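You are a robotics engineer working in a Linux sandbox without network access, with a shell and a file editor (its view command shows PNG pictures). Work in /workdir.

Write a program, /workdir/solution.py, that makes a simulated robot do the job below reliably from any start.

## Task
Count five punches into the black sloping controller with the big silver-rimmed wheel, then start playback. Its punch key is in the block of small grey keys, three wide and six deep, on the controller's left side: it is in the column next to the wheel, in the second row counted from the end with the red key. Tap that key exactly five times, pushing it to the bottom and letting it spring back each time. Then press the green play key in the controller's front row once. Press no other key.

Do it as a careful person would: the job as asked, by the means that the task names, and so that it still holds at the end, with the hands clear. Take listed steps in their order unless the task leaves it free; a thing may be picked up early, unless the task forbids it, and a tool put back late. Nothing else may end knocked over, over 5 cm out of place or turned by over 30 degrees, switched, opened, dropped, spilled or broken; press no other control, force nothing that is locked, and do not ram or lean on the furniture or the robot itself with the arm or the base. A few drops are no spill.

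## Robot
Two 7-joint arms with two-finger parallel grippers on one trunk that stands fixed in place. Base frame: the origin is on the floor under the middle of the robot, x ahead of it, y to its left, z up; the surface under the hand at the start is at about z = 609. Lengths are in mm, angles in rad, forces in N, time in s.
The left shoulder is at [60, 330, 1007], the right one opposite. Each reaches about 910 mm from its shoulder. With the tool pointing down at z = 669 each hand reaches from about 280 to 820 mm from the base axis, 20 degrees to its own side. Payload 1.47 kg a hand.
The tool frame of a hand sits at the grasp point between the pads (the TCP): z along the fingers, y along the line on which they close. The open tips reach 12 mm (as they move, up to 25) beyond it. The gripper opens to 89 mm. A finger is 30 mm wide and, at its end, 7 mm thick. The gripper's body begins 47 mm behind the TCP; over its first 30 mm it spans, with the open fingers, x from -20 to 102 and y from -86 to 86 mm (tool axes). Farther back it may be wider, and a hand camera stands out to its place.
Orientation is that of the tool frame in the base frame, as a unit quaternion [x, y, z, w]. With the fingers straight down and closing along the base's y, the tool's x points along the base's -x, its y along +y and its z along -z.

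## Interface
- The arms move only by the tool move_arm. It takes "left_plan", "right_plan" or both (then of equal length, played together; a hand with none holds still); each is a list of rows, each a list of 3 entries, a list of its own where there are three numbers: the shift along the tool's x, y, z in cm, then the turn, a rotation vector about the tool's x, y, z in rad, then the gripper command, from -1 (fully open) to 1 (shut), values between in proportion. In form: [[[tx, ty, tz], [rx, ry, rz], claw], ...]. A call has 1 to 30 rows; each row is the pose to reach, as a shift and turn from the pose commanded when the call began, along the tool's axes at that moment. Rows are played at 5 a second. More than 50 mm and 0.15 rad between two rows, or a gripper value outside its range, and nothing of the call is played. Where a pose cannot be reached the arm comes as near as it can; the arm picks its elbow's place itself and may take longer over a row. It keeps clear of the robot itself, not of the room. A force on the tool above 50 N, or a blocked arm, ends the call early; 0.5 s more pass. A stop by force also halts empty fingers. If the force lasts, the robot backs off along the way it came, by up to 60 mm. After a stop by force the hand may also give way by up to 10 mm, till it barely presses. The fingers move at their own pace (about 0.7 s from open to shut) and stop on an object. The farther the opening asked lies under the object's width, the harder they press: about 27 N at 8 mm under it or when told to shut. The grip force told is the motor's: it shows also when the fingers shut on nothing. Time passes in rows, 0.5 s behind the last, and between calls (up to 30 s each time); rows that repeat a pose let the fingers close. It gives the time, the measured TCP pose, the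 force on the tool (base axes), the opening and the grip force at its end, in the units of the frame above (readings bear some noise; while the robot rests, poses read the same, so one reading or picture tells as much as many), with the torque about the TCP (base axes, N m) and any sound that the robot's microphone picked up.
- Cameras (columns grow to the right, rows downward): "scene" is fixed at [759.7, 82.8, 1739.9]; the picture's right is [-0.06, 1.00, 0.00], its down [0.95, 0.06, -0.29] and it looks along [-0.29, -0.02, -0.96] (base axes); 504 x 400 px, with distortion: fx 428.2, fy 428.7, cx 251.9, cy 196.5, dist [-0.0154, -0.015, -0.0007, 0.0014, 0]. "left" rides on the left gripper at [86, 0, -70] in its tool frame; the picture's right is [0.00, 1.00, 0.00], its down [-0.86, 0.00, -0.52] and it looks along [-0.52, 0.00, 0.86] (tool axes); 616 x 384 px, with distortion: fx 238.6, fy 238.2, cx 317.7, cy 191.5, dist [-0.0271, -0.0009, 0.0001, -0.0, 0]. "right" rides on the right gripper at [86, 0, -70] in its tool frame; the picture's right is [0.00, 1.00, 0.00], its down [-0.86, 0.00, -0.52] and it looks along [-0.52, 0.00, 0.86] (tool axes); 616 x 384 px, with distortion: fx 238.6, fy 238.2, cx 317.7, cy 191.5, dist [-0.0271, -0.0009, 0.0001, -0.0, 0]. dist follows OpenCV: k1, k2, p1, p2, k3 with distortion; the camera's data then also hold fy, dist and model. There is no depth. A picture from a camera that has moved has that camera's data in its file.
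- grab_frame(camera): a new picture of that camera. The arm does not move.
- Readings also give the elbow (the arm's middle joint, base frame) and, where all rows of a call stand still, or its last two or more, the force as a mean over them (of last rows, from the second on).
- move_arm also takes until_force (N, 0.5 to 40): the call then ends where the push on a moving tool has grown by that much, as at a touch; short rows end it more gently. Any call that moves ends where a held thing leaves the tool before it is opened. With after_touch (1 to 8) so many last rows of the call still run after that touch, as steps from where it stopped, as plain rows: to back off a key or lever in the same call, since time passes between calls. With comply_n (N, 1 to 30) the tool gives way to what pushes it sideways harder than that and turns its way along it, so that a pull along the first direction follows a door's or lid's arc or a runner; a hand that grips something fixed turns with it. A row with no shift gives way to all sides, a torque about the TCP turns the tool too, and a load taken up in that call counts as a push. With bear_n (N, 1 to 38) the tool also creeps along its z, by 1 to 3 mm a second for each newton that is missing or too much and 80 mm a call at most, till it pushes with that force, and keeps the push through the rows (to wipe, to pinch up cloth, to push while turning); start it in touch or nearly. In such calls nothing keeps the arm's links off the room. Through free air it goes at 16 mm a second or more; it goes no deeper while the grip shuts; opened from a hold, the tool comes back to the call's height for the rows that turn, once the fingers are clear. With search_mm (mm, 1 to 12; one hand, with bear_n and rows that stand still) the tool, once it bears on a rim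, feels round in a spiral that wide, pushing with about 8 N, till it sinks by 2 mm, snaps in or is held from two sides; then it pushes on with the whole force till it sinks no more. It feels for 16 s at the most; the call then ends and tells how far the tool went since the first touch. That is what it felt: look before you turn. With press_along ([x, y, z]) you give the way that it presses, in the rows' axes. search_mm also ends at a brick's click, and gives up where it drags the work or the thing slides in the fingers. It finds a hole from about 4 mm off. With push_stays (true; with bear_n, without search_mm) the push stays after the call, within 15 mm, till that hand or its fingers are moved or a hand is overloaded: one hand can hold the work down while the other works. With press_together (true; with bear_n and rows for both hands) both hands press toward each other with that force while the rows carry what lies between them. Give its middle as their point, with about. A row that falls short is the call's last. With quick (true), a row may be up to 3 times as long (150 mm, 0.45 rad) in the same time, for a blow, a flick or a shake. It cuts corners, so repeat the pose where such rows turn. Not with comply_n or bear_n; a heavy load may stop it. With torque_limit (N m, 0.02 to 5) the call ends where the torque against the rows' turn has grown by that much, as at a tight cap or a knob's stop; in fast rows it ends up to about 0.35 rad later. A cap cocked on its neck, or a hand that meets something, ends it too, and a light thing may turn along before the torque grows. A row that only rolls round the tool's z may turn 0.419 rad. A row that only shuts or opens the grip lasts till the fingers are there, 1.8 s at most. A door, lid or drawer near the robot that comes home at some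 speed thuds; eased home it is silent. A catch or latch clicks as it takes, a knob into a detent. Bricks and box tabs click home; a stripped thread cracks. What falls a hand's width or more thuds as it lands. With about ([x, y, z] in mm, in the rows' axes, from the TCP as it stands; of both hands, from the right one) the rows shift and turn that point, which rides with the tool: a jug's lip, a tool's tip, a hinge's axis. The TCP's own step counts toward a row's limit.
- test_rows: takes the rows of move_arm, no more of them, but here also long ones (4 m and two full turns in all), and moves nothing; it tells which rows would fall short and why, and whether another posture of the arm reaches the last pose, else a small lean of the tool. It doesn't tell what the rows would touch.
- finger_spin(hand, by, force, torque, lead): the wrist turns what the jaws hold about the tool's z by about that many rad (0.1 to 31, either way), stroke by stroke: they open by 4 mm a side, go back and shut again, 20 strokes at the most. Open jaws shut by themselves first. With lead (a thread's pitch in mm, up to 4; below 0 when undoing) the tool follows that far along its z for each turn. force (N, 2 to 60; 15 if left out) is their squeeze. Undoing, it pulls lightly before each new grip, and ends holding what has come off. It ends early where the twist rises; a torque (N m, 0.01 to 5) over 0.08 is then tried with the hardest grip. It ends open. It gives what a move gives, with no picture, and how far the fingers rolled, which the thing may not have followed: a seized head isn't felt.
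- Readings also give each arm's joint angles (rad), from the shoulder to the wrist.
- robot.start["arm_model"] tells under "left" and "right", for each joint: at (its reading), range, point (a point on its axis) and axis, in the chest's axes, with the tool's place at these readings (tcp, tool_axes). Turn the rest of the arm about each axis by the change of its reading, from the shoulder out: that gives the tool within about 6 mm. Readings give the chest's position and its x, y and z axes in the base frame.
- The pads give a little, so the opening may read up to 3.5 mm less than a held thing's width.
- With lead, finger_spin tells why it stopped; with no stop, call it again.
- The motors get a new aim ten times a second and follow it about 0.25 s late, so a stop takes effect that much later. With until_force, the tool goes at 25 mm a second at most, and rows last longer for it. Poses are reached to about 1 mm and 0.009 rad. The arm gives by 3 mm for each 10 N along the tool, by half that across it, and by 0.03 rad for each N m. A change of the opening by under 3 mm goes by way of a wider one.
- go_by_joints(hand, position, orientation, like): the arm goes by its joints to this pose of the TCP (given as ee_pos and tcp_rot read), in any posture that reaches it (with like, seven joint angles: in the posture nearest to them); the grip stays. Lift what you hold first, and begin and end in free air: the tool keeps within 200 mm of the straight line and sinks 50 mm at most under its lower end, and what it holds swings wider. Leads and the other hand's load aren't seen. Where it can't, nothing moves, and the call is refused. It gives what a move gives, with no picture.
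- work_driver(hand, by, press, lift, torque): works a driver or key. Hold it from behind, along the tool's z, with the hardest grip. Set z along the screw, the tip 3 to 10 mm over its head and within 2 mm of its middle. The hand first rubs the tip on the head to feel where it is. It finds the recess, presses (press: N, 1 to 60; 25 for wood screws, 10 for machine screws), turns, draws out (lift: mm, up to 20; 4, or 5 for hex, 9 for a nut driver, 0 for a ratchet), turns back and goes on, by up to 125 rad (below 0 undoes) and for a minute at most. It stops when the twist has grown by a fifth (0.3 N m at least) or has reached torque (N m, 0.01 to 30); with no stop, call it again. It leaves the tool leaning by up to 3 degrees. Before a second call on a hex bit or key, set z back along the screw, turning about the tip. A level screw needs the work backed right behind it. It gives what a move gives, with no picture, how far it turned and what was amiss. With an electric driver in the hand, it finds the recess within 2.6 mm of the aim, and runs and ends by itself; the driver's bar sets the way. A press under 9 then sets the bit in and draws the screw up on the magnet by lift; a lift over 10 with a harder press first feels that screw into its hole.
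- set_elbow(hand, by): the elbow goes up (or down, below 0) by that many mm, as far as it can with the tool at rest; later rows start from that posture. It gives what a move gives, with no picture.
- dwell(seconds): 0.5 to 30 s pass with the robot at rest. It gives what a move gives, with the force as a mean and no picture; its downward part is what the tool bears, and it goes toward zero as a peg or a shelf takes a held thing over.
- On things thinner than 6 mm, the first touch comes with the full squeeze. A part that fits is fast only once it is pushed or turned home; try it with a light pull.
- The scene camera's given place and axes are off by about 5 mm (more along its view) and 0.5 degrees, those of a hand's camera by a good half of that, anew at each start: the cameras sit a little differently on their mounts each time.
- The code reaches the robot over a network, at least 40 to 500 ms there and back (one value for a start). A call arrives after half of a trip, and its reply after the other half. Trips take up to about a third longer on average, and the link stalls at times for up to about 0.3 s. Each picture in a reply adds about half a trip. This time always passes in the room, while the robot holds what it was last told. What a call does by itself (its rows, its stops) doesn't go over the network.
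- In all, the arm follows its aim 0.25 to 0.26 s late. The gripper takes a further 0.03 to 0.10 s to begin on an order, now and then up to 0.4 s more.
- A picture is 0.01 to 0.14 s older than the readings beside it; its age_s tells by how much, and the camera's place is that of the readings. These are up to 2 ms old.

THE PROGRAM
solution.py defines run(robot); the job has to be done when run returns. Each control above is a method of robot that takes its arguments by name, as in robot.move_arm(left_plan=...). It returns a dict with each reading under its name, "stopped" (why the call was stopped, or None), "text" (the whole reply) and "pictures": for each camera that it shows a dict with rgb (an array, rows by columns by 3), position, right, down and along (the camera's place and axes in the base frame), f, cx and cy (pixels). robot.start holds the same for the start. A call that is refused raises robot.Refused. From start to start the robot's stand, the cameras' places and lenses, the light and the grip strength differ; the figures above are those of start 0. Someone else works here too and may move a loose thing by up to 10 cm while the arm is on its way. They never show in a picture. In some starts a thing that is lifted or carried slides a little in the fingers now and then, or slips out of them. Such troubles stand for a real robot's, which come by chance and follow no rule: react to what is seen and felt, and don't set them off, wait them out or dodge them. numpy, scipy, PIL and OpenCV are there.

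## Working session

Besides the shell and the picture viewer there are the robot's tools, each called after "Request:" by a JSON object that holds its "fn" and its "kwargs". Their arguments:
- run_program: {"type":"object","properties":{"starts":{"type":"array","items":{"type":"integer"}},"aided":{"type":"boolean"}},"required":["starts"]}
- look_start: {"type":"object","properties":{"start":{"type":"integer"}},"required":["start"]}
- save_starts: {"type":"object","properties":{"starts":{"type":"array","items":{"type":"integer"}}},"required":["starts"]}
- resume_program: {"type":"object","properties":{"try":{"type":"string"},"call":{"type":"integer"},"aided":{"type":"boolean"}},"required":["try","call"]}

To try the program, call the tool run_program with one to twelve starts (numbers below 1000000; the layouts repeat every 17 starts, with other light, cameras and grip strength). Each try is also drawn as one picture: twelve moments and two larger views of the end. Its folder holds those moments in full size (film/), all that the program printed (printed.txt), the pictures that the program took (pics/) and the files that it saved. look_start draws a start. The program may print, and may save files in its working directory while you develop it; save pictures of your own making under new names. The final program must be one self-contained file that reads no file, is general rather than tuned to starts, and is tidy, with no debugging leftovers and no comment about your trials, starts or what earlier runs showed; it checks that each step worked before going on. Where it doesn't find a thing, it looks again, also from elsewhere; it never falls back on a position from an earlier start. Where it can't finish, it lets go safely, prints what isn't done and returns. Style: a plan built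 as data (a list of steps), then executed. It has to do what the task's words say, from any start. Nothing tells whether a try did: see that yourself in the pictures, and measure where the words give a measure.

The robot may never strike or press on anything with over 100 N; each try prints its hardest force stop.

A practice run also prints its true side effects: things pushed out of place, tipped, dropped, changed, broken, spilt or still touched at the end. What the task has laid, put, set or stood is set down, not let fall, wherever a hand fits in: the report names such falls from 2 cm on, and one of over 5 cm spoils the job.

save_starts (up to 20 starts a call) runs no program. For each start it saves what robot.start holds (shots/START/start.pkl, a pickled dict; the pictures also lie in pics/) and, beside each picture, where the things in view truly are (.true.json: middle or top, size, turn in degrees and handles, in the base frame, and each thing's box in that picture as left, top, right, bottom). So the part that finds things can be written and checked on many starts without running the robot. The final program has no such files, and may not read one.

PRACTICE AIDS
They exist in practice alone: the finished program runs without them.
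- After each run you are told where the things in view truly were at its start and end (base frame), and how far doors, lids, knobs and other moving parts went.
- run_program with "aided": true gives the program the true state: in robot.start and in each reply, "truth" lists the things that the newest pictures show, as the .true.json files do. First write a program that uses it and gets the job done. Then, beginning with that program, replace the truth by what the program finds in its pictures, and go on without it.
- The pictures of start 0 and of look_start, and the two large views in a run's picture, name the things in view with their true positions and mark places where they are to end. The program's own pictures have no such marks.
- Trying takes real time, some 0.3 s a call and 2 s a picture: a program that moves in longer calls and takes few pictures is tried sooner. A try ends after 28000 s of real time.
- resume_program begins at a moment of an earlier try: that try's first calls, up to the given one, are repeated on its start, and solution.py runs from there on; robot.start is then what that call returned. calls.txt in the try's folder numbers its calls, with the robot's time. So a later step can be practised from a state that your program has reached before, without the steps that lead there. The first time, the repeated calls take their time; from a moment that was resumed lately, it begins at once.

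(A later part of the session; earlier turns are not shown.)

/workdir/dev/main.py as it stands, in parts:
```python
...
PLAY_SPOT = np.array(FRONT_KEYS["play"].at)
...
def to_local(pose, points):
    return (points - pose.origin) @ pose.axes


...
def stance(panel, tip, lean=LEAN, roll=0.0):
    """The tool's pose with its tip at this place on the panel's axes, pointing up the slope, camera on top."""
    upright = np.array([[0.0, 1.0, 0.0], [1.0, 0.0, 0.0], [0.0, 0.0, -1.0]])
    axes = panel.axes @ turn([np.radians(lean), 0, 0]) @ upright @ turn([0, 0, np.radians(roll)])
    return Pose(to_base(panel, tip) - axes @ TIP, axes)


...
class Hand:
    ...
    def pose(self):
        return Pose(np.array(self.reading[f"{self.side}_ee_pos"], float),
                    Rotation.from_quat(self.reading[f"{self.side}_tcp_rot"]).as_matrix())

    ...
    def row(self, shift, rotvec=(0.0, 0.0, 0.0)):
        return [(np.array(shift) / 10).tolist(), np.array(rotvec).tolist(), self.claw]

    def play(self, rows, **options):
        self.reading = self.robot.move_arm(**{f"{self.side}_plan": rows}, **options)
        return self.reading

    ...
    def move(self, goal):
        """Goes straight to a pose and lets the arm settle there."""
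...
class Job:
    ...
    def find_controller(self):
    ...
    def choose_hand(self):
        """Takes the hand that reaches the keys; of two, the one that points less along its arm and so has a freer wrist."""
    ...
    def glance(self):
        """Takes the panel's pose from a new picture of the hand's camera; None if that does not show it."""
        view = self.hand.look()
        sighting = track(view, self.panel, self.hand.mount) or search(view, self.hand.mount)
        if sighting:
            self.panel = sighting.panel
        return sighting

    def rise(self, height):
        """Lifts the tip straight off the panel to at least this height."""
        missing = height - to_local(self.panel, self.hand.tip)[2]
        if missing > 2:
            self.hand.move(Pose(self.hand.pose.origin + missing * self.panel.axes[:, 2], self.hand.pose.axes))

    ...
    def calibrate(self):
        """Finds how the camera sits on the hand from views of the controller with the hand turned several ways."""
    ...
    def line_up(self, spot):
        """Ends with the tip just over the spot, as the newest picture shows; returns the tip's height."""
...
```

```bash
cd /workdir; ls runs/009_start2 runs/005_start0 runs/004_start0; cat runs/009_start2/exp.txt 2>/dev/null | cut -c1-200; cat runs/005_start0/printed.txt | cut -c1-220 | head -70; ls runs/011_start2/pics | tail -5
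```

```text
runs/004_start0:
calls.txt
film
film.png
log.pkl
pics
printed.txt
solution.py

runs/005_start0:
calls.txt
film
film.png
log.pkl
pics
printed.txt
solution.py

runs/009_start2:
calls.txt
exp.txt
film
film.png
pics
printed.txt
solution.py
start tip [0.8 1.3 0.9] F [-0.  -0.1 -0.1] None {} panel [-0.  -0.2  0. ] [-0.  -0.1 -0. ] 
static 0 tip [1.  0.8 0.1] F [0.  0.7 0.7] None {'punch key': 0.7} panel [ 0.2 -0.2  0.1] [ 0. -0. -0.] 
static 1 tip [ 1.   0.7 -0.6] F [0.3 0.5 1. ] click {'punch key': 1.3} panel [-0.1 -0.   0.3] [-0.  0. -0.] 
static 2 tip [ 0.3  1.7 -1.1] F [ 0.2 -0.1  1.4] None {'punch key': 1.5} panel [ 0.  -0.1  0.1] [ 0.  -0.1 -0. ] 
static 3 tip [ 0.3  1.7 -1.1] F [-0.   1.1  3.6] None {'punch key': 1.5} panel [ 0.1 -0.2  0. ] [ 0.  -0.1 -0. ] 
static 4 tip [ 0.3  1.7 -1.1] F [-0.4  0.8  3.6] None {'punch key': 1.5} panel [ 0.1 -0.1  0. ] [ 0.  -0.1 -0. ] 
static 5 tip [ 0.3  1.6 -1.2] F [-1.  -0.9  5.7] None {'punch key': 1.5} panel [ 0.1 -0.1 -0. ] [ 0.  -0.1 -0. ] 
static 6 tip [ 0.3  1.7 -1.3] F [-0.7 -0.8  5.8] None {'punch key': 1.5} panel [ 0.1 -0.1 -0. ] [ 0.  -0.1 -0. ] 
static 7 tip [ 0.3  1.8 -1.3] F [-1.5 -1.   6.6] None {'punch key': 1.5} panel [ 0.1 -0.  -0. ] [ 0.  -0.1 -0. ] 
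static 8 tip [ 0.3  1.8 -1.2] F [-0.3  0.8  6.8] None {'punch key': 1.5} panel [-0.1  0.2 -0. ] [ 0. -0. -0.] 
back tip [-0.6  2.6  8.1] F [-0.1 -0.4  0. ] click {} panel [ 2.7 -1.4  0.1] [0.1 0.3 1.2] 
A stop tip [ 2.5 -1.3 -1.6] F [ 0.6 -0.4  1.4] click, click, click, click {'punch key': 1.5} panel [-4.8  0.7  0.4] [-0.2 -0.3 -1.6] stopped in row 13 (left hand): the force on the to
A back tip [ 2.7 -2.1  7.5] F [-0.2  0.   0.4] None {} panel [-4.8  0.8  0.6] [-0.3 -0.3 -1.6] 
A stop tip [ 1.2 -2.4 -1.5] F [ 0.6 -1.4  1. ] click {'punch key': 1.3} panel [-0.4 -0.1 -0.2] [ 0.1 -0.1 -0. ] stopped in row 14 (left hand): the force on the to
A back tip [ 1.  -0.1  8. ] F [ 0.   0.2 -0. ] None {} panel [-1.4  0.  -0.3] [-0.1 -0.2 -0.4] 
A stop tip [ 1.3 -0.6 -1.1] F [-0.2  1.5  1.9] click {'punch key': 1.3} panel [ 0.  -0.1 -0.1] [ 0.1 -0.  -0. ] stopped in row 12 (left hand): the force on the to
A back tip [ 1.2 -0.7  7.8] F [0.  0.2 0.4] None {} panel [-3.3 -0.2  0.3] [-0.1 -0.4 -1. ] 
A stop tip [ 1.2  1.9 -2.9] F [-0.4  0.3 -0. ] click, click, click, click {} panel [-9.9  1.2 -0.2] [ 0.4 -0.5 -2.8] stopped in row 13 (left hand): the force on the to
A back tip [1.3 1.5 6.1] F [0.2 0.1 0.2] None {} panel [-9.9  1.2 -0.2] [ 0.4 -0.5 -2.8] 
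start tip [ 23.9 -43.2   0.7] F [-0.2  0.  -0.1] None {} panel [ 0.  -0.1  0.2] [-0.1  0.  -0. ] 
static 0 tip [ 24.2 -43.6  -0.4] F [ 0.3  0.  -0. ] None {} panel [ 0.1 -0.2  0.1] [-0.   0.1  0. ] 
static 1 tip [ 24.  -43.8  -1.1] F [0.1 0.4 0.6] None {'play key': 0.6} panel [-0.2  0.   0.3] [0.  0.1 0. ] 
static 2 tip [ 23.8 -44.2  -1.8] F [-0.   0.4  1.2] click {'play key': 1.5} panel [-0.1 -0.1 -0. ] [0.  0.1 0. ] 
static 3 tip [ 23.8 -44.2  -1.9] F [-0.1  1.2  2.2] None {'play key': 1.5} panel [-0.1 -0.2  0.1] [0.  0.1 0. ] 
static 4 tip [ 23.8 -44.2  -1.9] F [-0.3  1.   3.5] None {'play key': 1.5} panel [-0.1 -0.2  0. ] [0.  0.1 0. ] 
static 5 tip [ 23.8 -44.1  -2.1] F [-2.2 -0.9  5.8] None {'play key': 1.5} panel [-0.  -0.2 -0. ] [0.1 0.1 0. ] 
static 6 tip [ 23.9 -44.2  -2.1] F [-1.8 -0.9  5.6] None {'play key': 1.5} panel [-0.  -0.1 -0.1] [0.1 0.1 0. ] 
static 7 tip [ 23.9 -44.   -2.2] F [-2.3 -1.3  7.2] None {'play key': 1.5} panel [-0.  -0.  -0.1] [0.1 0.1 0.1] 
static 8 tip [ 24.  -44.   -2.2] F [-2.9 -1.5  8. ] None {'play key': 1.5} panel [ 0.1 -0.  -0.1] [0.1 0.1 0.1] 
back tip [ 23.9 -43.8   5. ] F [ 0.  -0.4 -0.1] None {} panel [0.4 0.1 0.1] [-0.   0.1  0.1] 
A stop tip [ 24.8 -44.2  -1.9] F [-0.   0.1  0.8] click {'play key': 1.4} panel [0.1 0.2 0.1] [0.  0.1 0. ] stopped in row 15 (left hand): the force on the to
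A back tip [ 24.3 -44.    5.5] F [-0.1  0.3  0.4] None {} panel [-0.1 -0.1  0.4] [ 0.1  0.  -0. ] 
A stop tip [ 24.9 -42.2  -2. ] F [-0.2 -0.5  1.6] click {'play key': 1.4} panel [-0.1 -0.1  0.3] [ 0. -0.  0.] stopped in row 16 (left hand): the force on the to
A back tip [ 23.9 -43.7   6.2] F [-0.  -0.1  0.5] None {} panel [-0.  -0.2 -0.1] [0.1 0.  0. ] 
A stop tip [ 24.3 -42.2  -1.8] F [0.  0.6 1.1] click {'play key': 1.2} panel [0.1 0.  0.1] [-0.  0.  0.] stopped in row 15 (left hand): the force on the to
A back tip [ 24.4 -43.3   6.1] F [-0.3  0.1  0.1] None {} panel [-0.1  0.2  0.2] [-0.  0. -0.] 
A stop tip [ 25.5 -43.   -2.2] F [0.1 0.3 1.3] click, click {'play key': 1.4} panel [ 0.   0.4 -0.2] [-0. -0.  0.] stopped in row 18 (left hand): the force on the to
A back tip [ 24.5 -43.1   6.4] F [-0.1  0.2  0. ] None {} panel [ 0.1  0.1 -0.1] [-0. -0.  0.] 
hover [-1.27 -0.04  5.34] [-1.01 -0.85 -0.44] [0.003 0.003 0.   ] {} None []
hover [ 0.13 -0.22  5.4 ] [ 0.8  -0.08  0.13] [0.003 0.003 0.   ] {} None []
hover [-0.47 -0.56  5.81] [0.12 0.17 0.26] [-0.012 -0.001  0.   ] {} None []
still [-0.42 -0.62  5.72] [-0.14 -0.13 -0.18] [-0.009 -0.001 -0.001] {} None []
still [-0.42 -0.62  5.72] [ 0.17 -0.01  0.03] [-0.009 -0.001 -0.001] {} None []
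still [-0.42 -0.62  5.72] [-0.12 -0.13  0.04] [-0.009 -0.001 -0.001] {} None []
down1 [-0.42 -0.62  5.72] [ 0.06 -0.24 -0.54] [-0.009 -0.001 -0.001] {} None []
down2 [-0.37 -0.74  4.81] [-0.1  -0.38 -0.14] [-0.009 -0.001 -0.001] {} None []
down3 [-1.28  0.41  4.5 ] [-0.24  0.09  0.11] [-0.009 -0.001 -0.001] {} None []
down4 [-1.09 -0.04  3.39] [0.14 0.02 0.  ] [-0.009 -0.001 -0.001] {} None []
down5 [-0.22 -0.27  3.47] [ 0.19  0.04 -0.02] [-0.009 -0.001 -0.001] {} None []
down6 [-0.22 -0.27  3.47] [-0.04  0.32  0.01] [-0.009 -0.001 -0.001] {} None []
down7 [-0.22 -0.27  3.47] [ 0.06 -0.03 -0.01] [-0.009 -0.001 -0.001] {} None []
down8 [-0.32 -0.52  2.71] [-0.33 -0.29  0.3 ] [-0.009 -0.001 -0.001] {} None []
down9 [-0.32 -0.52  2.71] [ 0.18 -0.28  0.05] [-0.009 -0.001 -0.001] {} None []
down10 [-0.19 -0.61  2.12] [0.09 0.39 0.83] [-0.009  0.001 -0.001] {'punch key': 0.6} None []
down11 [-0.19 -0.61  2.12] [-0.08  0.53  0.91] [-0.009  0.001 -0.001] {'punch key': 0.6} None []
down12 [-0.19 -0.91  1.28] [-0.07  1.06  1.11] [-0.009  0.001 -0.001] {'punch key': 1.2} None ['heard: click']
down13 [-0.21 -0.73  0.98] [-0.12 -1.23  2.47] [-0.009 -0.001 -0.001] {'punch key': 1.5} None []
down14 [-0.21 -0.73  0.98] [-0.73 -1.2   2.56] [-0.009 -0.001 -0.001] {'punch key': 1.5} None []
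down15 [-0.03 -0.24  0.91] [ 0.26 -1.62  3.32] [-0.012 -0.001  0.   ] {'punch key': 1.5} None []
down16 [ 0.05 -0.18  0.89] [-0.32 -2.24  4.57] [-0.009 -0.001 -0.001] {'punch key': 1.5} None []
down17 [-0.04  0.05  0.81] [ 0.44 -2.86  4.65] [-0.012 -0.001  0.   ] {'punch key': 1.5} None []
down18 [0.04 0.12 0.78] [-0.39 -1.89  4.42] [-0.009 -0.001 -0.001] {'punch key': 1.5} None []
down19 [0.04 0.12 0.78] [-0.34 -2.    4.51] [-0.009 -0.001 -0.001] {'punch key': 1.5} None []
down20 [-0.03  0.28  0.74] [-0.4  -2.26  5.43] [-0.009  0.001 -0.001] {'punch key': 1.5} None []
down21 [-0.03  0.25  0.65] [-0.25 -2.54  6.62] [-0.009  0.001 -0.001] {'punch key': 1.5} None []
down22 [-0.03  0.25  0.65] [-0.57 -2.08  6.41] [-0.009  0.001 -0.001] {'punch key': 1.5} None []
down23 [-0.15  0.9   0.33] [-0.   -3.17  7.98] [-0.009  0.004 -0.001] {'punch key': 1.5} None []
down24 [-0.15  0.9   0.33] [-0.25 -2.55  7.65] [-0.009  0.004 -0.001] {'punch key': 1.5} None []
down25 [-0.12  0.96  0.2 ] [-0.15 -2.75  8.79] [-0.009  0.004 -0.001] {'punch key': 1.5} None []
down26 [-0.22  0.99  0.19] [ 0.03 -2.22  8.55] [-0.009  0.004 -0.001] {'punch key': 1.5} None []
down27 [-0.14  1.07  0.16] [-0.   -2.92  9.9 ] [-0.012  0.004 -0.   ] {'punch key': 1.5} None []
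up26 [-0.16  1.17  0.13] [ 0.01 -2.7   8.83] [-0.009  0.004 -0.001] {} None []
up25 [-0.13  1.26  0.09] [ 0.02 -2.47  8.78] [-0.009  0.004 -0.001] {} None []
up24 [-0.11  1.24  0.22] [-0.2  -0.22  6.25] [-0.012  0.006 -0.001] {} None []
up23 [-0.08  1.33  0.19] [-0.23  0.11  6.55] [-0.012  0.006 -0.001] {} None []
up22 [-0.19  1.31  0.18] [-0.03  0.3   5.25] [-0.012  0.004 -0.   ] {} None []
up21 [-0.19  1.31  0.18] [0.03 0.38 5.46] [-0.012  0.004 -0.   ] {} None []
up20 [-0.24  1.35  0.27] [0.12 0.08 4.46] [-0.01   0.004  0.   ] {} None []
up19 [-0.24  1.35  0.27] [-0.08  0.16  4.22] [-0.01   0.004  0.   ] {} None []
up18 [-0.    0.88  0.34] [-0.31  1.71  3.51] [-0.012  0.004 -0.   ] {} None []
up17 [0.09 0.18 0.69] [-0.04  1.36  2.42] [-0.012  0.003 -0.   ] {} None []
up16 [0.09 0.18 0.69] [-0.2   1.5   2.45] [-0.012  0.003 -0.   ] {} None []
up15 [0.04 0.15 0.68] [0.56 0.38 2.58] [-0.014  0.001 -0.001] {} None []
up14 [0.04 0.15 0.68] [0.74 0.31 2.75] [-0.014  0.001 -0.001] {} None []
up13 [0.04 0.15 0.68] [1.02 0.64 2.68] [-0.014  0.001 -0.001] {} None []
up12 [-0.14 -0.02  1.15] [0.18 0.1  1.26] [-0.009 -0.001 -0.001] {} None []
up11 [0.15 0.   1.46] [-0.04  0.05  0.81] [-0.009 -0.001 -0.001] {} None []
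up10 [ 0.12 -0.02  1.68] [-0.05  0.05  0.86] [-0.009 -0.001 -0.001] {} None []
up9 [0.02 0.31 2.52] [ 0.07  0.24 -0.  ] [-0.009 -0.001 -0.001] {} None []
up8 [0.02 0.31 2.52] [-0.04  0.05 -0.08] [-0.009 -0.001 -0.001] {} None []
up7 [-0.33  0.12  3.55] [ 0.07 -0.03  0.02] [-0.009 -0.001 -0.001] {} None []
up6 [-0.33  0.09  3.45] [-0.02 -0.07  0.12] [-0.009 -0.001 -0.001] {} None []
up5 [-0.33  0.09  3.45] [-0.05 -0.28 -0.  ] [-0.009 -0.001 -0.001] {} None []
up4 [-0.82 -0.83  3.89] [0.   0.02 0.13] [-0.009 -0.001 -0.001] {} None []
up3 [-0.82 -0.83  3.89] [0.22 0.01 0.27] [-0.009 -0.001 -0.001] {} None []
up2 [-0.72 -0.48  4.93] [ 0.09 -0.08 -0.03] [-0.009 -0.001 -0.001] {} None []
up1 [-0.72 -0.48  4.93] [0.12 0.3  0.11] [-0.009 -0.001 -0.001] {} None []
up0 [-0.75 -0.92  6.15] [0.19 0.11 0.09] [-0.009 -0.001 -0.001] {} None []
152_left.png
155_left.json
155_left.png
157_left.json
157_left.png
```

```bash
cd /workdir; python -c "
import cv2,numpy as np,glob
fs=sorted(glob.glob('runs/011_start2/pics/*_left.png'))
print(len(fs))
sel=[fs[7],fs[12],fs[-10],fs[-1]]
ims=[cv2.resize(cv2.imread(f)[20:320,170:560],None,fx=2,fy=2,interpolation=cv2.INTER_CUBIC) for f in sel]
ims=[np.clip((i/255.)**0.7*255,0,255).astype(np.uint8) for i in ims]
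cv2.imwrite('pics/z.png',np.vstack([np.hstack(ims[:2]),np.hstack(ims[2:])]))"
```

```text
63
```

View /workdir/pics/z.png

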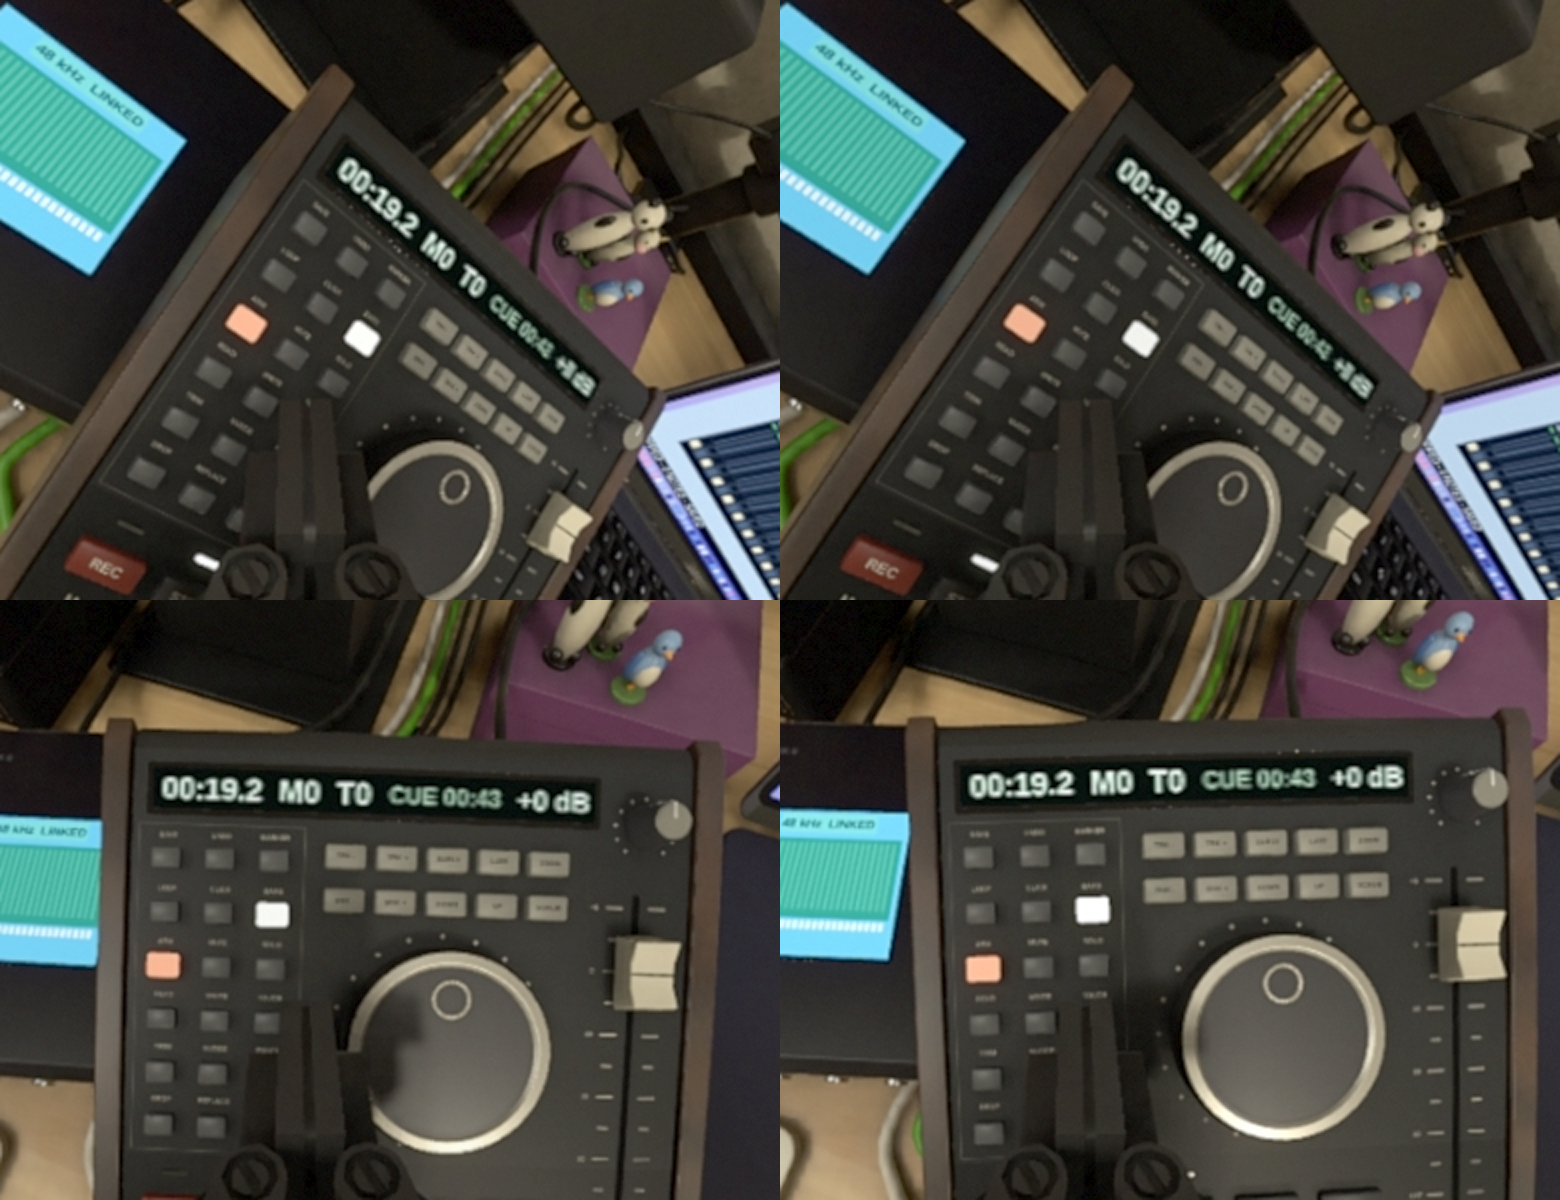

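```bash
cd /workdir; cat > dev/exp2.py <<'E'

def run(robot):
    global TIP
    np.set_printoptions(precision=1,suppress=True,linewidth=200)
    job=Job(robot); job.find_controller(); job.choose_hand(); job.calibrate(); h=job.hand
    out=open('exp.txt','w')
    def P(*a): print(*a,file=out,flush=True)
    def n(): return (h.reading.get('heard') or '').count('click')
    def key():
        return {q['name']:q['now'] for q in h.reading.get('truth',[]) if abs(q.get('now',0))>0.01 and 'key' in q['name']}
    def setup(lean,roll,tip,spot):
        global TIP
        job.rise(35)
        TIP=np.array(tip,float); stance.__defaults__=(lean,roll)
        h.move(stance(job.panel,np.add(spot,(0,0,35))))
        return job.line_up(np.array(spot,float))
    def strokes(tag,count,height,parts):
        p0=job.panel; d=-p0.axes[:,2]@h.pose.axes
        P('==',tag,'hover',to_local(p0,h.tip))
        res=[]
        for k in range(count):
            at=height; line=[]; cl=[]
            for part in parts:
                part=[height if x is None else x for x in part]
                h.play([h.row(d*(at-x)) for x in part]); at=part[-1]
                cl.append(n()); line.append(f"{to_local(p0,h.tip)} F{np.array(h.reading[h.side+'_wrist_force'])@p0.axes[:,2]:.1f} {key() or ''}")
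            res.append(cl)
            if len(parts)>1: P('  ',cl,*line)
        job.glance(); P('  clicks',[sum(c) for c in res],'panel moved',to_local(p0,job.panel.origin))
    ht=setup(30.,-40.,(-15,-7,25),(0,0,0))
    strokes('split',20,ht,[(3,1.5,0,-1.5,-3,-4.5),(0,None)])
    strokes('fast',20,ht,[(-4.5,-4.5,None)])
    strokes('mid',20,ht,[(3,1.5,0,-1.5,-3,-4.5,-4.5,0,None)])
    strokes('split fast',10,ht,[(-4.5,),(None,)])
    ht=setup(45.,-40.,(-15,-7,25),(0,0,0))
    strokes('split 45',20,ht,[(3,1.5,0,-1.5,-3,-4.5),(0,None)])
    strokes('fast 45',20,ht,[(-4.5,-4.5,None)])
E
cat dev/main.py dev/exp2.py > solution.py
```

```text
(no output)
```

Request:
{"fn": "run_program", "kwargs": {"starts": [2], "aided": true}}

```text
start 2: the program ran to its end; ended at 270 s after 190 calls; force stops 0; side effects: none; picture: runs/012_start2/film.png
truly, at the start (base frame, mm): punch key middle [763.0, -24.0, 861.0], slid to -0.0 (shut 0.0, open 2.0); play key middle [731.0, -59.0, 847.0], slid to -0.0 (shut 0.0, open 2.0); trackpad middle [635.0, 149.0, 784.0], turned -87.0 degrees; c two piano key middle [488.0, 103.0, 670.0], turned to -0.0 degrees (shut 0.0, open 3.0); c sharp two piano key middle [523.0, 91.0, 678.0], turned to -0.0 degrees (shut 0.0, open 3.0); synth power switch middle [613.0, 160.0, 702.0], turned to 14.0 degrees (shut -14.0, open 14.0); d two piano key middle [487.0, 78.0, 670.0], turned to -0.0 degrees (shut 0.0, open 3.0); d sharp two piano key middle [523.0, 64.0, 678.0], turned to -0.0 degrees (shut 0.0, open 3.0); e two piano key middle [488.0, 52.0, 670.0], turned to -0.0 degrees (shut 0.0, open 3.0); record key middle [717.0, -10.0, 847.0], slid to -0.0 (shut 0.0, open 2.0); f two piano key middle [487.0, 33.0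, 670.0], turned to -0.0 degrees (shut 0.0, open 3.0); drop key middle [740.0, 2.0, 856.0], slid to -0.0 (shut 0.0, open 2.0); f sharp two piano key middle [523.0, 22.0, 678.0], turned to -0.0 degrees (shut 0.0, open 3.0); pitch wheel middle [616.0, 101.0, 685.0], turned to 0.0 degrees (shut -35.0, open 35.0); trim key middle [755.0, 6.0, 861.0], slid to -0.0 (shut 0.0, open 2.0); g two piano key middle [486.0, 8.0, 670.0], turned to -0.0 degrees (shut 0.0, open 3.0)
truly, at the end (base frame, mm): punch key middle [774.0, -23.0, 861.0], slid to -0.0 (shut 0.0, open 2.0); play key middle [740.0, -56.0, 847.0], slid to -0.0 (shut 0.0, open 2.0); controller shift key middle [759.0, -26.0, 856.0], slid to -0.0 (shut 0.0, open 2.0); replace key middle [755.0, -11.0, 856.0], slid to -0.0 (shut 0.0, open 2.0); nudge key middle [770.0, -7.0, 861.0], slid to -0.0 (shut 0.0, open 2.0); drop key middle [751.0, 5.0, 856.0], slid to -0.0 (shut 0.0, open 2.0); touch key middle [788.0, -19.0, 867.0], slid to -0.0 (shut 0.0, open 2.0); trim key middle [766.0, 8.0, 861.0], slid to -0.0 (shut 0.0, open 2.0); stop key middle [734.0, -31.0, 847.0], slid to -0.0 (shut 0.0, open 2.0); write key middle [785.0, -4.0, 867.0], slid to -0.0 (shut 0.0, open 2.0); record key middle [728.0, -6.0, 847.0], slid to -0.0 (shut 0.0, open 2.0); read key middle [781.0, 12.0, 867.0], slid to -0.0 (shut 0.0, open 2.0); solo key middle [803.0, -16.0, 872.0], slid to -0.0 (shut 0.0, open 2.0); controller mute key middle [799.0, 0.0, 872.0], slid to -0.0 (shut 0.0, open 2.0); arm key middle [796.0, 15.0, 872.0], slid to -0.0 (shut 0.0, open 2.0); jog wheel middle [794.0, -70.0, 870.0], turned to -0.0 degrees (shut 0.0, open 360.0)
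truly, parts that move: punch key slides from 0 (shut) to 2 (open) mm: -0 at the start, -0 to 1.5 on the way, -0 at the end; play key slides from 0 (shut) to 2 (open) mm: -0 at the start, -0 to -0 on the way, -0 at the end; c two piano key turns from 0 (shut) to 3 (open) degrees: -0 at the start, -0 to -0 on the way, -0 at the end; c sharp two piano key turns from 0 (shut) to 3 (open) degrees: -0 at the start, -0 to -0 on the way, -0 at the end; synth power switch turns from -14 (shut) to 14 (open) degrees: 14 at the start, 14 to 14 on the way, 14 at the end; d two piano key turns from 0 (shut) to 3 (open) degrees: -0 at the start, -0 to -0 on the way, -0 at the end; d sharp two piano key turns from 0 (shut) to 3 (open) degrees: -0 at the start, -0 to -0 on the way, -0 at the end; e two piano key turns from 0 (shut) to 3 (open) degrees: -0 at the start, -0 to -0 on the way, -0 at the end
```

```bash
cd /workdir; cat runs/012_start2/exp.txt; tail -5 runs/012_start2/printed.txt
```

```text
== split hover [0.8 0.3 7.2]
   [1, 0] [ 1.5  2.1 -2.4] F3.1 {'punch key': 1.5} [0.6 2.4 6.4] F-0.0 
   [1, 0] [ 1.   2.9 -2.5] F2.1 {'punch key': 1.5} [0.5 2.2 7.1] F-0.7 
   [1, 0] [ 0.6  2.  -2.4] F2.7 {'punch key': 1.5} [-0.2  2.2  7. ] F-0.3 
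   [1, 0] [ 0.5  2.  -2.4] F3.7 {'punch key': 1.5} [0.4 2.3 6.6] F-0.0 
   [1, 1] [ 1.3  3.7 -2.8] F2.5 {'punch key': 1.5} [-0.2  2.   7.6] F-0.2 
   [2, 0] [ 0.2  3.7 -2.6] F1.1 {'punch key': 1.3} [-0.2  2.1  7.5] F-0.6 
   [1, 0] [ 1.5  2.7 -2.6] F4.2 {'punch key': 1.5} [0.8 1.8 6.9] F0.1 
   [1, 0] [ 2.   3.6 -2.9] F2.9 {'punch key': 1.5} [1.4 2.6 7.1] F0.0 
   [1, 0] [ 0.2  1.9 -2.8] F5.0 {'punch key': 1.5} [-0.1  3.   5.9] F-0.1 
   [1, 0] [ 1.5  1.9 -2.5] F2.4 {'punch key': 1.5} [0.2 2.5 6.2] F-0.3 
   [1, 1] [ 0.9  3.3 -2.6] F3.0 {'punch key': 1.5} [0.2 2.8 5.6] F-0.2 
   [1, 1] [ 1.6  2.6 -2.3] F3.4 {'punch key': 1.5} [0.5 2.5 7.6] F-0.4 
   [1, 0] [ 1.2  2.2 -2.4] F3.5 {'punch key': 1.5} [1.8 2.8 7.3] F-1.0 
   [1, 0] [ 1.4  3.1 -2.5] F2.5 {'punch key': 1.5} [1.1 2.6 6.9] F-0.3 
   [1, 0] [ 0.9  2.5 -2.6] F3.5 {'punch key': 1.5} [-0.1  1.   7.3] F-0.4 
   [1, 0] [ 0.6  2.1 -2.7] F4.2 {'punch key': 1.5} [-0.2  3.5  6.8] F-0.1 
   [1, 0] [ 1.1  2.1 -2.4] F2.0 {'punch key': 1.5} [0.7 1.9 7.6] F1.3 
   [1, 0] [ 0.7  2.6 -2.4] F2.2 {'punch key': 1.5} [-0.4  3.   9.7] F-0.4 
   [1, 0] [ 0.9  2.6 -2.4] F3.4 {'punch key': 1.5} [1.4 2.8 8.1] F0.1 
   [1, 0] [ 0.9  2.3 -2.2] F1.4 {'punch key': 1.5} [0.1 2.2 7.7] F-0.2 
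  clicks [1, 1, 1, 1, 2, 2, 1, 1, 1, 1, 2, 2, 1, 1, 1, 1, 1, 1, 1, 1] panel moved [0.2 0.1 0.3]
== fast hover [-0.1  2.1  7.5]
  clicks [1, 2, 1, 1, 1, 2, 1, 2, 1, 1, 1, 1, 2, 1, 1, 1, 1, 2, 1, 1] panel moved [ 0.4  1.6 -0.8]
== mid hover [-0.1  2.1  8.2]
  clicks [1, 1, 1, 1, 1, 1, 1, 1, 1, 1, 1, 1, 1, 1, 1, 0, 1, 1, 1, 1] panel moved [-0.4  0.5 -0. ]
== split fast hover [ 0.7 -1.4  7.9]
   [1, 0] [-0.7 -0.9 -2.3] F1.2 {'punch key': 1.5} [-0.7 -0.5  5.9] F0.1 
   [1, 0] [ 0.5 -0.6 -2.5] F2.8 {'punch key': 1.5} [-0.7  0.3  5.9] F-0.0 
   [1, 0] [ 0.9  0.  -3.2] F3.4 {'punch key': 1.5} [ 0.3 -0.7  8. ] F-0.6 
   [1, 0] [-0.2 -1.  -2.6] F3.1 {'punch key': 1.5} [ 0.1 -0.4  8.4] F0.1 
   [1, 0] [-0.6  0.4 -2.6] F2.3 {'punch key': 1.5} [-0.4  0.   8. ] F-0.4 
   [1, 0] [ 1.3  0.3 -2.7] F2.0 {'punch key': 1.5} [ 1.  -0.5  5.8] F-1.1 
   [1, 0] [ 2.9 -0.3 -2.4] F0.8 {'punch key': 1.5} [ 1.4 -0.6  7.7] F-0.4 
   [1, 0] [ 2.7 -0.  -2.9] F3.0 {'punch key': 1.5} [1.1 0.4 6.6] F-0.6 
   [1, 0] [ 1.7  0.3 -2.9] F1.7 {'punch key': 1.5} [ 1.  -0.9  8.5] F-0.1 
   [1, 0] [ 0.8 -0.8 -2.6] F1.5 {'punch key': 1.5} [1.  0.1 6.2] F-0.5 
  clicks [1, 1, 1, 1, 1, 1, 1, 1, 1, 1] panel moved [ 0.3  0.8 -0.2]
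== split 45 hover [-0.7  0.5  7.5]
   [1, 0] [-0.9  1.1 -2.5] F4.1 {'punch key': 1.5} [-0.3  0.9  7. ] F0.2 
   [1, 0] [-0.5  0.6 -2.5] F3.7 {'punch key': 1.5} [-1.1  0.9  5.6] F-1.0 
   [1, 0] [-0.5  1.9 -2.5] F2.3 {'punch key': 1.5} [-0.4  1.   6.1] F0.0 
   [1, 0] [-0.2  0.6 -2.7] F4.0 {'punch key': 1.5} [-1.2 -0.1  7. ] F-0.8 
   [2, 0] [ 0.1 -0.2 -2.5] F3.6 {'punch key': 1.5} [-1.   0.1  5. ] F-0.5 
   [1, 0] [-0.2  0.4 -2.8] F4.4 {'punch key': 1.5} [-0.1  0.6  6.1] F0.3 
   [2, 0] [ 0.1  0.3 -2.6] F4.8 {'punch key': 1.5} [-1.3  0.1  6.9] F-0.7 
   [1, 0] [-0.8  1.5 -2.6] F3.8 {'punch key': 1.5} [-1.5  0.8  6. ] F0.7 
   [1, 0] [-0.8 -0.1 -2.6] F3.2 {'punch key': 1.5} [-1.  -0.6  6. ] F-0.2 
   [1, 0] [-0.3  1.2 -2. ] F2.1 {'punch key': 1.5} [-0.5  1.2  6.8] F-1.0 
   [1, 0] [-0.2  0.6 -2.5] F3.4 {'punch key': 1.5} [0.1 0.4 6.2] F-0.0 
   [1, 0] [-0.1  0.4 -2.5] F3.3 {'punch key': 1.5} [-1.   0.   5.4] F0.2 
   [1, 0] [ 0.1  0.1 -2.6] F4.6 {'punch key': 1.5} [0.1 0.7 6. ] F1.1 
   [1, 0] [-0.   1.1 -2.5] F4.6 {'punch key': 1.5} [-0.6 -0.8  7.5] F0.7 
   [1, 0] [-0.4  0.4 -2.8] F4.4 {'punch key': 1.5} [-1.2  0.6  6.4] F0.3 
   [1, 0] [ 0.8  0.9 -2.6] F4.1 {'punch key': 1.5} [-0.8  0.3  7.7] F-0.8 
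   [1, 1] [ 0.4  0.7 -2.4] F3.5 {'punch key': 1.5} [-0.1 -0.1  6.6] F-0.2 
   [1, 0] [-0.3  0.2 -2.5] F3.2 {'punch key': 1.5} [-0.9  0.6  6.9] F0.0 
   [1, 0] [-1.1  0.1 -2.4] F3.9 {'punch key': 1.5} [-0.7  0.2  6.8] F-0.2 
   [1, 0] [-0.3  0.5 -2.9] F4.8 {'punch key': 1.5} [-1.4  1.1  4.3] F-0.0 
  clicks [1, 1, 1, 1, 2, 1, 2, 1, 1, 1, 1, 1, 1, 1, 1, 1, 2, 1, 1, 1] panel moved [0.2 0.3 0.1]
== fast 45 hover [-1.5  0.8  4.2]
  clicks [1, 1, 1, 1, 1, 1, 1, 1, 1, 1, 1, 1, 1, 1, 2, 2, 1, 1, 1, 0] panel moved [ 0.9  6.3 -2.5]
```

```bash
cd /workdir; cat > dev/explib.py <<'E'

class Exp:
    def __init__(s,robot):
        np.set_printoptions(precision=1,suppress=True,linewidth=200)
        s.job=job=Job(robot); job.find_controller(); job.choose_hand(); job.calibrate(); s.h=job.hand
        s.out=open('exp.txt','w'); s.rng=np.random.default_rng(1)
    def P(s,*a): print(*a,file=s.out,flush=True)
    def n(s): return (s.h.reading.get('heard') or '').count('click')
    def keys(s): return {q['name']:q['now'] for q in s.h.reading.get('truth',[]) if abs(q.get('now',0))>0.01 and 'key' in q['name']}
    def key(s): return max(s.keys().values(),default=0.)
    def tip(s): return to_local(s.p0,s.h.tip)
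    def F(s): return np.array(s.h.reading[s.h.side+'_wrist_force'])@s.p0.axes
    def setup(s,lean,roll,tip,spot):
        global TIP
        job,h=s.job,s.h
        job.rise(35)
        TIP=np.array(tip,float); stance.__defaults__=(lean,roll)
        spot=np.array(spot,float)
        h.move(stance(job.panel,spot+(0,0,35)))
        job.line_up(spot); s.p0=job.panel
        s.at=s.tip()
        # estimate the commanded place as the mean over a few small round trips
        errs=[]
        for k in range(4):
            s.go([s.at+(0,0,3),s.at,s.at]); errs.append(s.tip()-s.at)
        s.at=s.at+np.mean(errs,axis=0)
    def go(s,places,**kw):
        R=s.h.pose.axes
        s.h.play([s.h.row((s.p0.axes@(np.array(p,float)-s.at))@R) for p in places],**kw); s.at=np.array(places[-1],float)
    def moved(s):
        s.job.glance(); return to_local(s.p0,s.job.panel.origin)
E
cat > dev/exp3.py <<'E'

def run(robot):
    e=Exp(robot)
    for name,spot,lo,hi in (('play',PLAY_SPOT,-4.6,-1.2),('punch',np.zeros(3),-3.6,-0.4)):
        e.setup(30.,-40.,(-15,-7,25),spot)
        e.P('==',name)
        u,v=spot[:2]; z=hi; e.go([(u,v,2),(u,v,z)])
        for k in range(110):
            z=np.clip(z+e.rng.choice([-1,1])*e.rng.uniform(0.4,1.6),lo,hi)
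            k0=e.key(); e.go([(u,v,z)]*2)
            e.P(f'{z:.1f}',e.tip()-spot,k0,'->',e.key(),'CLICK '*e.n())
        e.go([(u,v,8)]); e.P('moved',e.moved())
E
cat dev/main.py dev/explib.py dev/exp3.py > solution.py
```

```text
(no output)
```

Request:
{"fn": "run_program", "kwargs": {"starts": [2], "aided": true}}

```text
start 2: the program ran to its end; ended at 267 s after 256 calls; force stops 0; side effects: none; picture: runs/013_start2/film.png
truly, at the start (base frame, mm): punch key middle [763.0, -24.0, 861.0], slid to -0.0 (shut 0.0, open 2.0); play key middle [731.0, -59.0, 847.0], slid to -0.0 (shut 0.0, open 2.0); trackpad middle [635.0, 149.0, 784.0], turned -87.0 degrees; c two piano key middle [488.0, 103.0, 670.0], turned to -0.0 degrees (shut 0.0, open 3.0); c sharp two piano key middle [523.0, 91.0, 678.0], turned to -0.0 degrees (shut 0.0, open 3.0); synth power switch middle [613.0, 160.0, 702.0], turned to 14.0 degrees (shut -14.0, open 14.0); d two piano key middle [487.0, 78.0, 670.0], turned to -0.0 degrees (shut 0.0, open 3.0); d sharp two piano key middle [523.0, 64.0, 678.0], turned to -0.0 degrees (shut 0.0, open 3.0); e two piano key middle [488.0, 52.0, 670.0], turned to -0.0 degrees (shut 0.0, open 3.0); record key middle [717.0, -10.0, 847.0], slid to -0.0 (shut 0.0, open 2.0); f two piano key middle [487.0, 33.0, 670.0], turned to -0.0 degrees (shut 0.0, open 3.0); drop key middle [740.0, 2.0, 856.0], slid to -0.0 (shut 0.0, open 2.0); f sharp two piano key middle [523.0, 22.0, 678.0], turned to -0.0 degrees (shut 0.0, open 3.0); pitch wheel middle [616.0, 101.0, 685.0], turned to 0.0 degrees (shut -35.0, open 35.0); trim key middle [755.0, 6.0, 861.0], slid to -0.0 (shut 0.0, open 2.0); g two piano key middle [486.0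, 8.0, 670.0], turned to -0.0 degrees (shut 0.0, open 3.0)
truly, at the end (base frame, mm): nudge key middle [760.0, -9.0, 861.0], slid to -0.0 (shut 0.0, open 2.0); touch key middle [779.0, -20.0, 867.0], slid to -0.0 (shut 0.0, open 2.0); controller shift key middle [750.0, -29.0, 856.0], slid to -0.0 (shut 0.0, open 2.0); write key middle [774.0, -5.0, 867.0], slid to -0.0 (shut 0.0, open 2.0); replace key middle [745.0, -13.0, 856.0], slid to -0.0 (shut 0.0, open 2.0); trim key middle [755.0, 6.0, 861.0], slid to -0.0 (shut 0.0, open 2.0); read key middle [770.0, 10.0, 867.0], slid to -0.0 (shut 0.0, open 2.0); solo key middle [793.0, -16.0, 872.0], slid to -0.0 (shut 0.0, open 2.0); drop key middle [741.0, 2.0, 856.0], slid to -0.0 (shut 0.0, open 2.0); controller mute key middle [789.0, -1.0, 872.0], slid to -0.0 (shut 0.0, open 2.0); arm key middle [784.0, 15.0, 872.0], slid to -0.0 (shut 0.0, open 2.0); stop key middle [725.0, -34.0, 847.0], slid to -0.0 (shut 0.0, open 2.0); bars key middle [808.0, -12.0, 877.0], slid to -0.0 (shut 0.0, open 2.0); click key middle [803.0, 4.0, 877.0], slid to -0.0 (shut 0.0, open 2.0); record key middle [717.0, -10.0, 847.0], slid to -0.0 (shut 0.0, open 2.0); jog wheel middle [787.0, -71.0, 870.0], turned to -0.0 degrees (shut 0.0, open 360.0)
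truly, parts that move: punch key slides from 0 (shut) to 2 (open) mm: -0 at the start, -0 to 1.5 on the way, -0 at the end; play key slides from 0 (shut) to 2 (open) mm: -0 at the start, -0 to 1.5 on the way, -0 at the end; c two piano key turns from 0 (shut) to 3 (open) degrees: -0 at the start, -0 to -0 on the way, -0 at the end; c sharp two piano key turns from 0 (shut) to 3 (open) degrees: -0 at the start, -0 to -0 on the way, -0 at the end; synth power switch turns from -14 (shut) to 14 (open) degrees: 14 at the start, 14 to 14 on the way, 14 at the end; d two piano key turns from 0 (shut) to 3 (open) degrees: -0 at the start, -0 to -0 on the way, -0 at the end; d sharp two piano key turns from 0 (shut) to 3 (open) degrees: -0 at the start, -0 to -0 on the way, -0 at the end; e two piano key turns from 0 (shut) to 3 (open) degrees: -0 at the start, -0 to -0 on the way, -0 at the end
```

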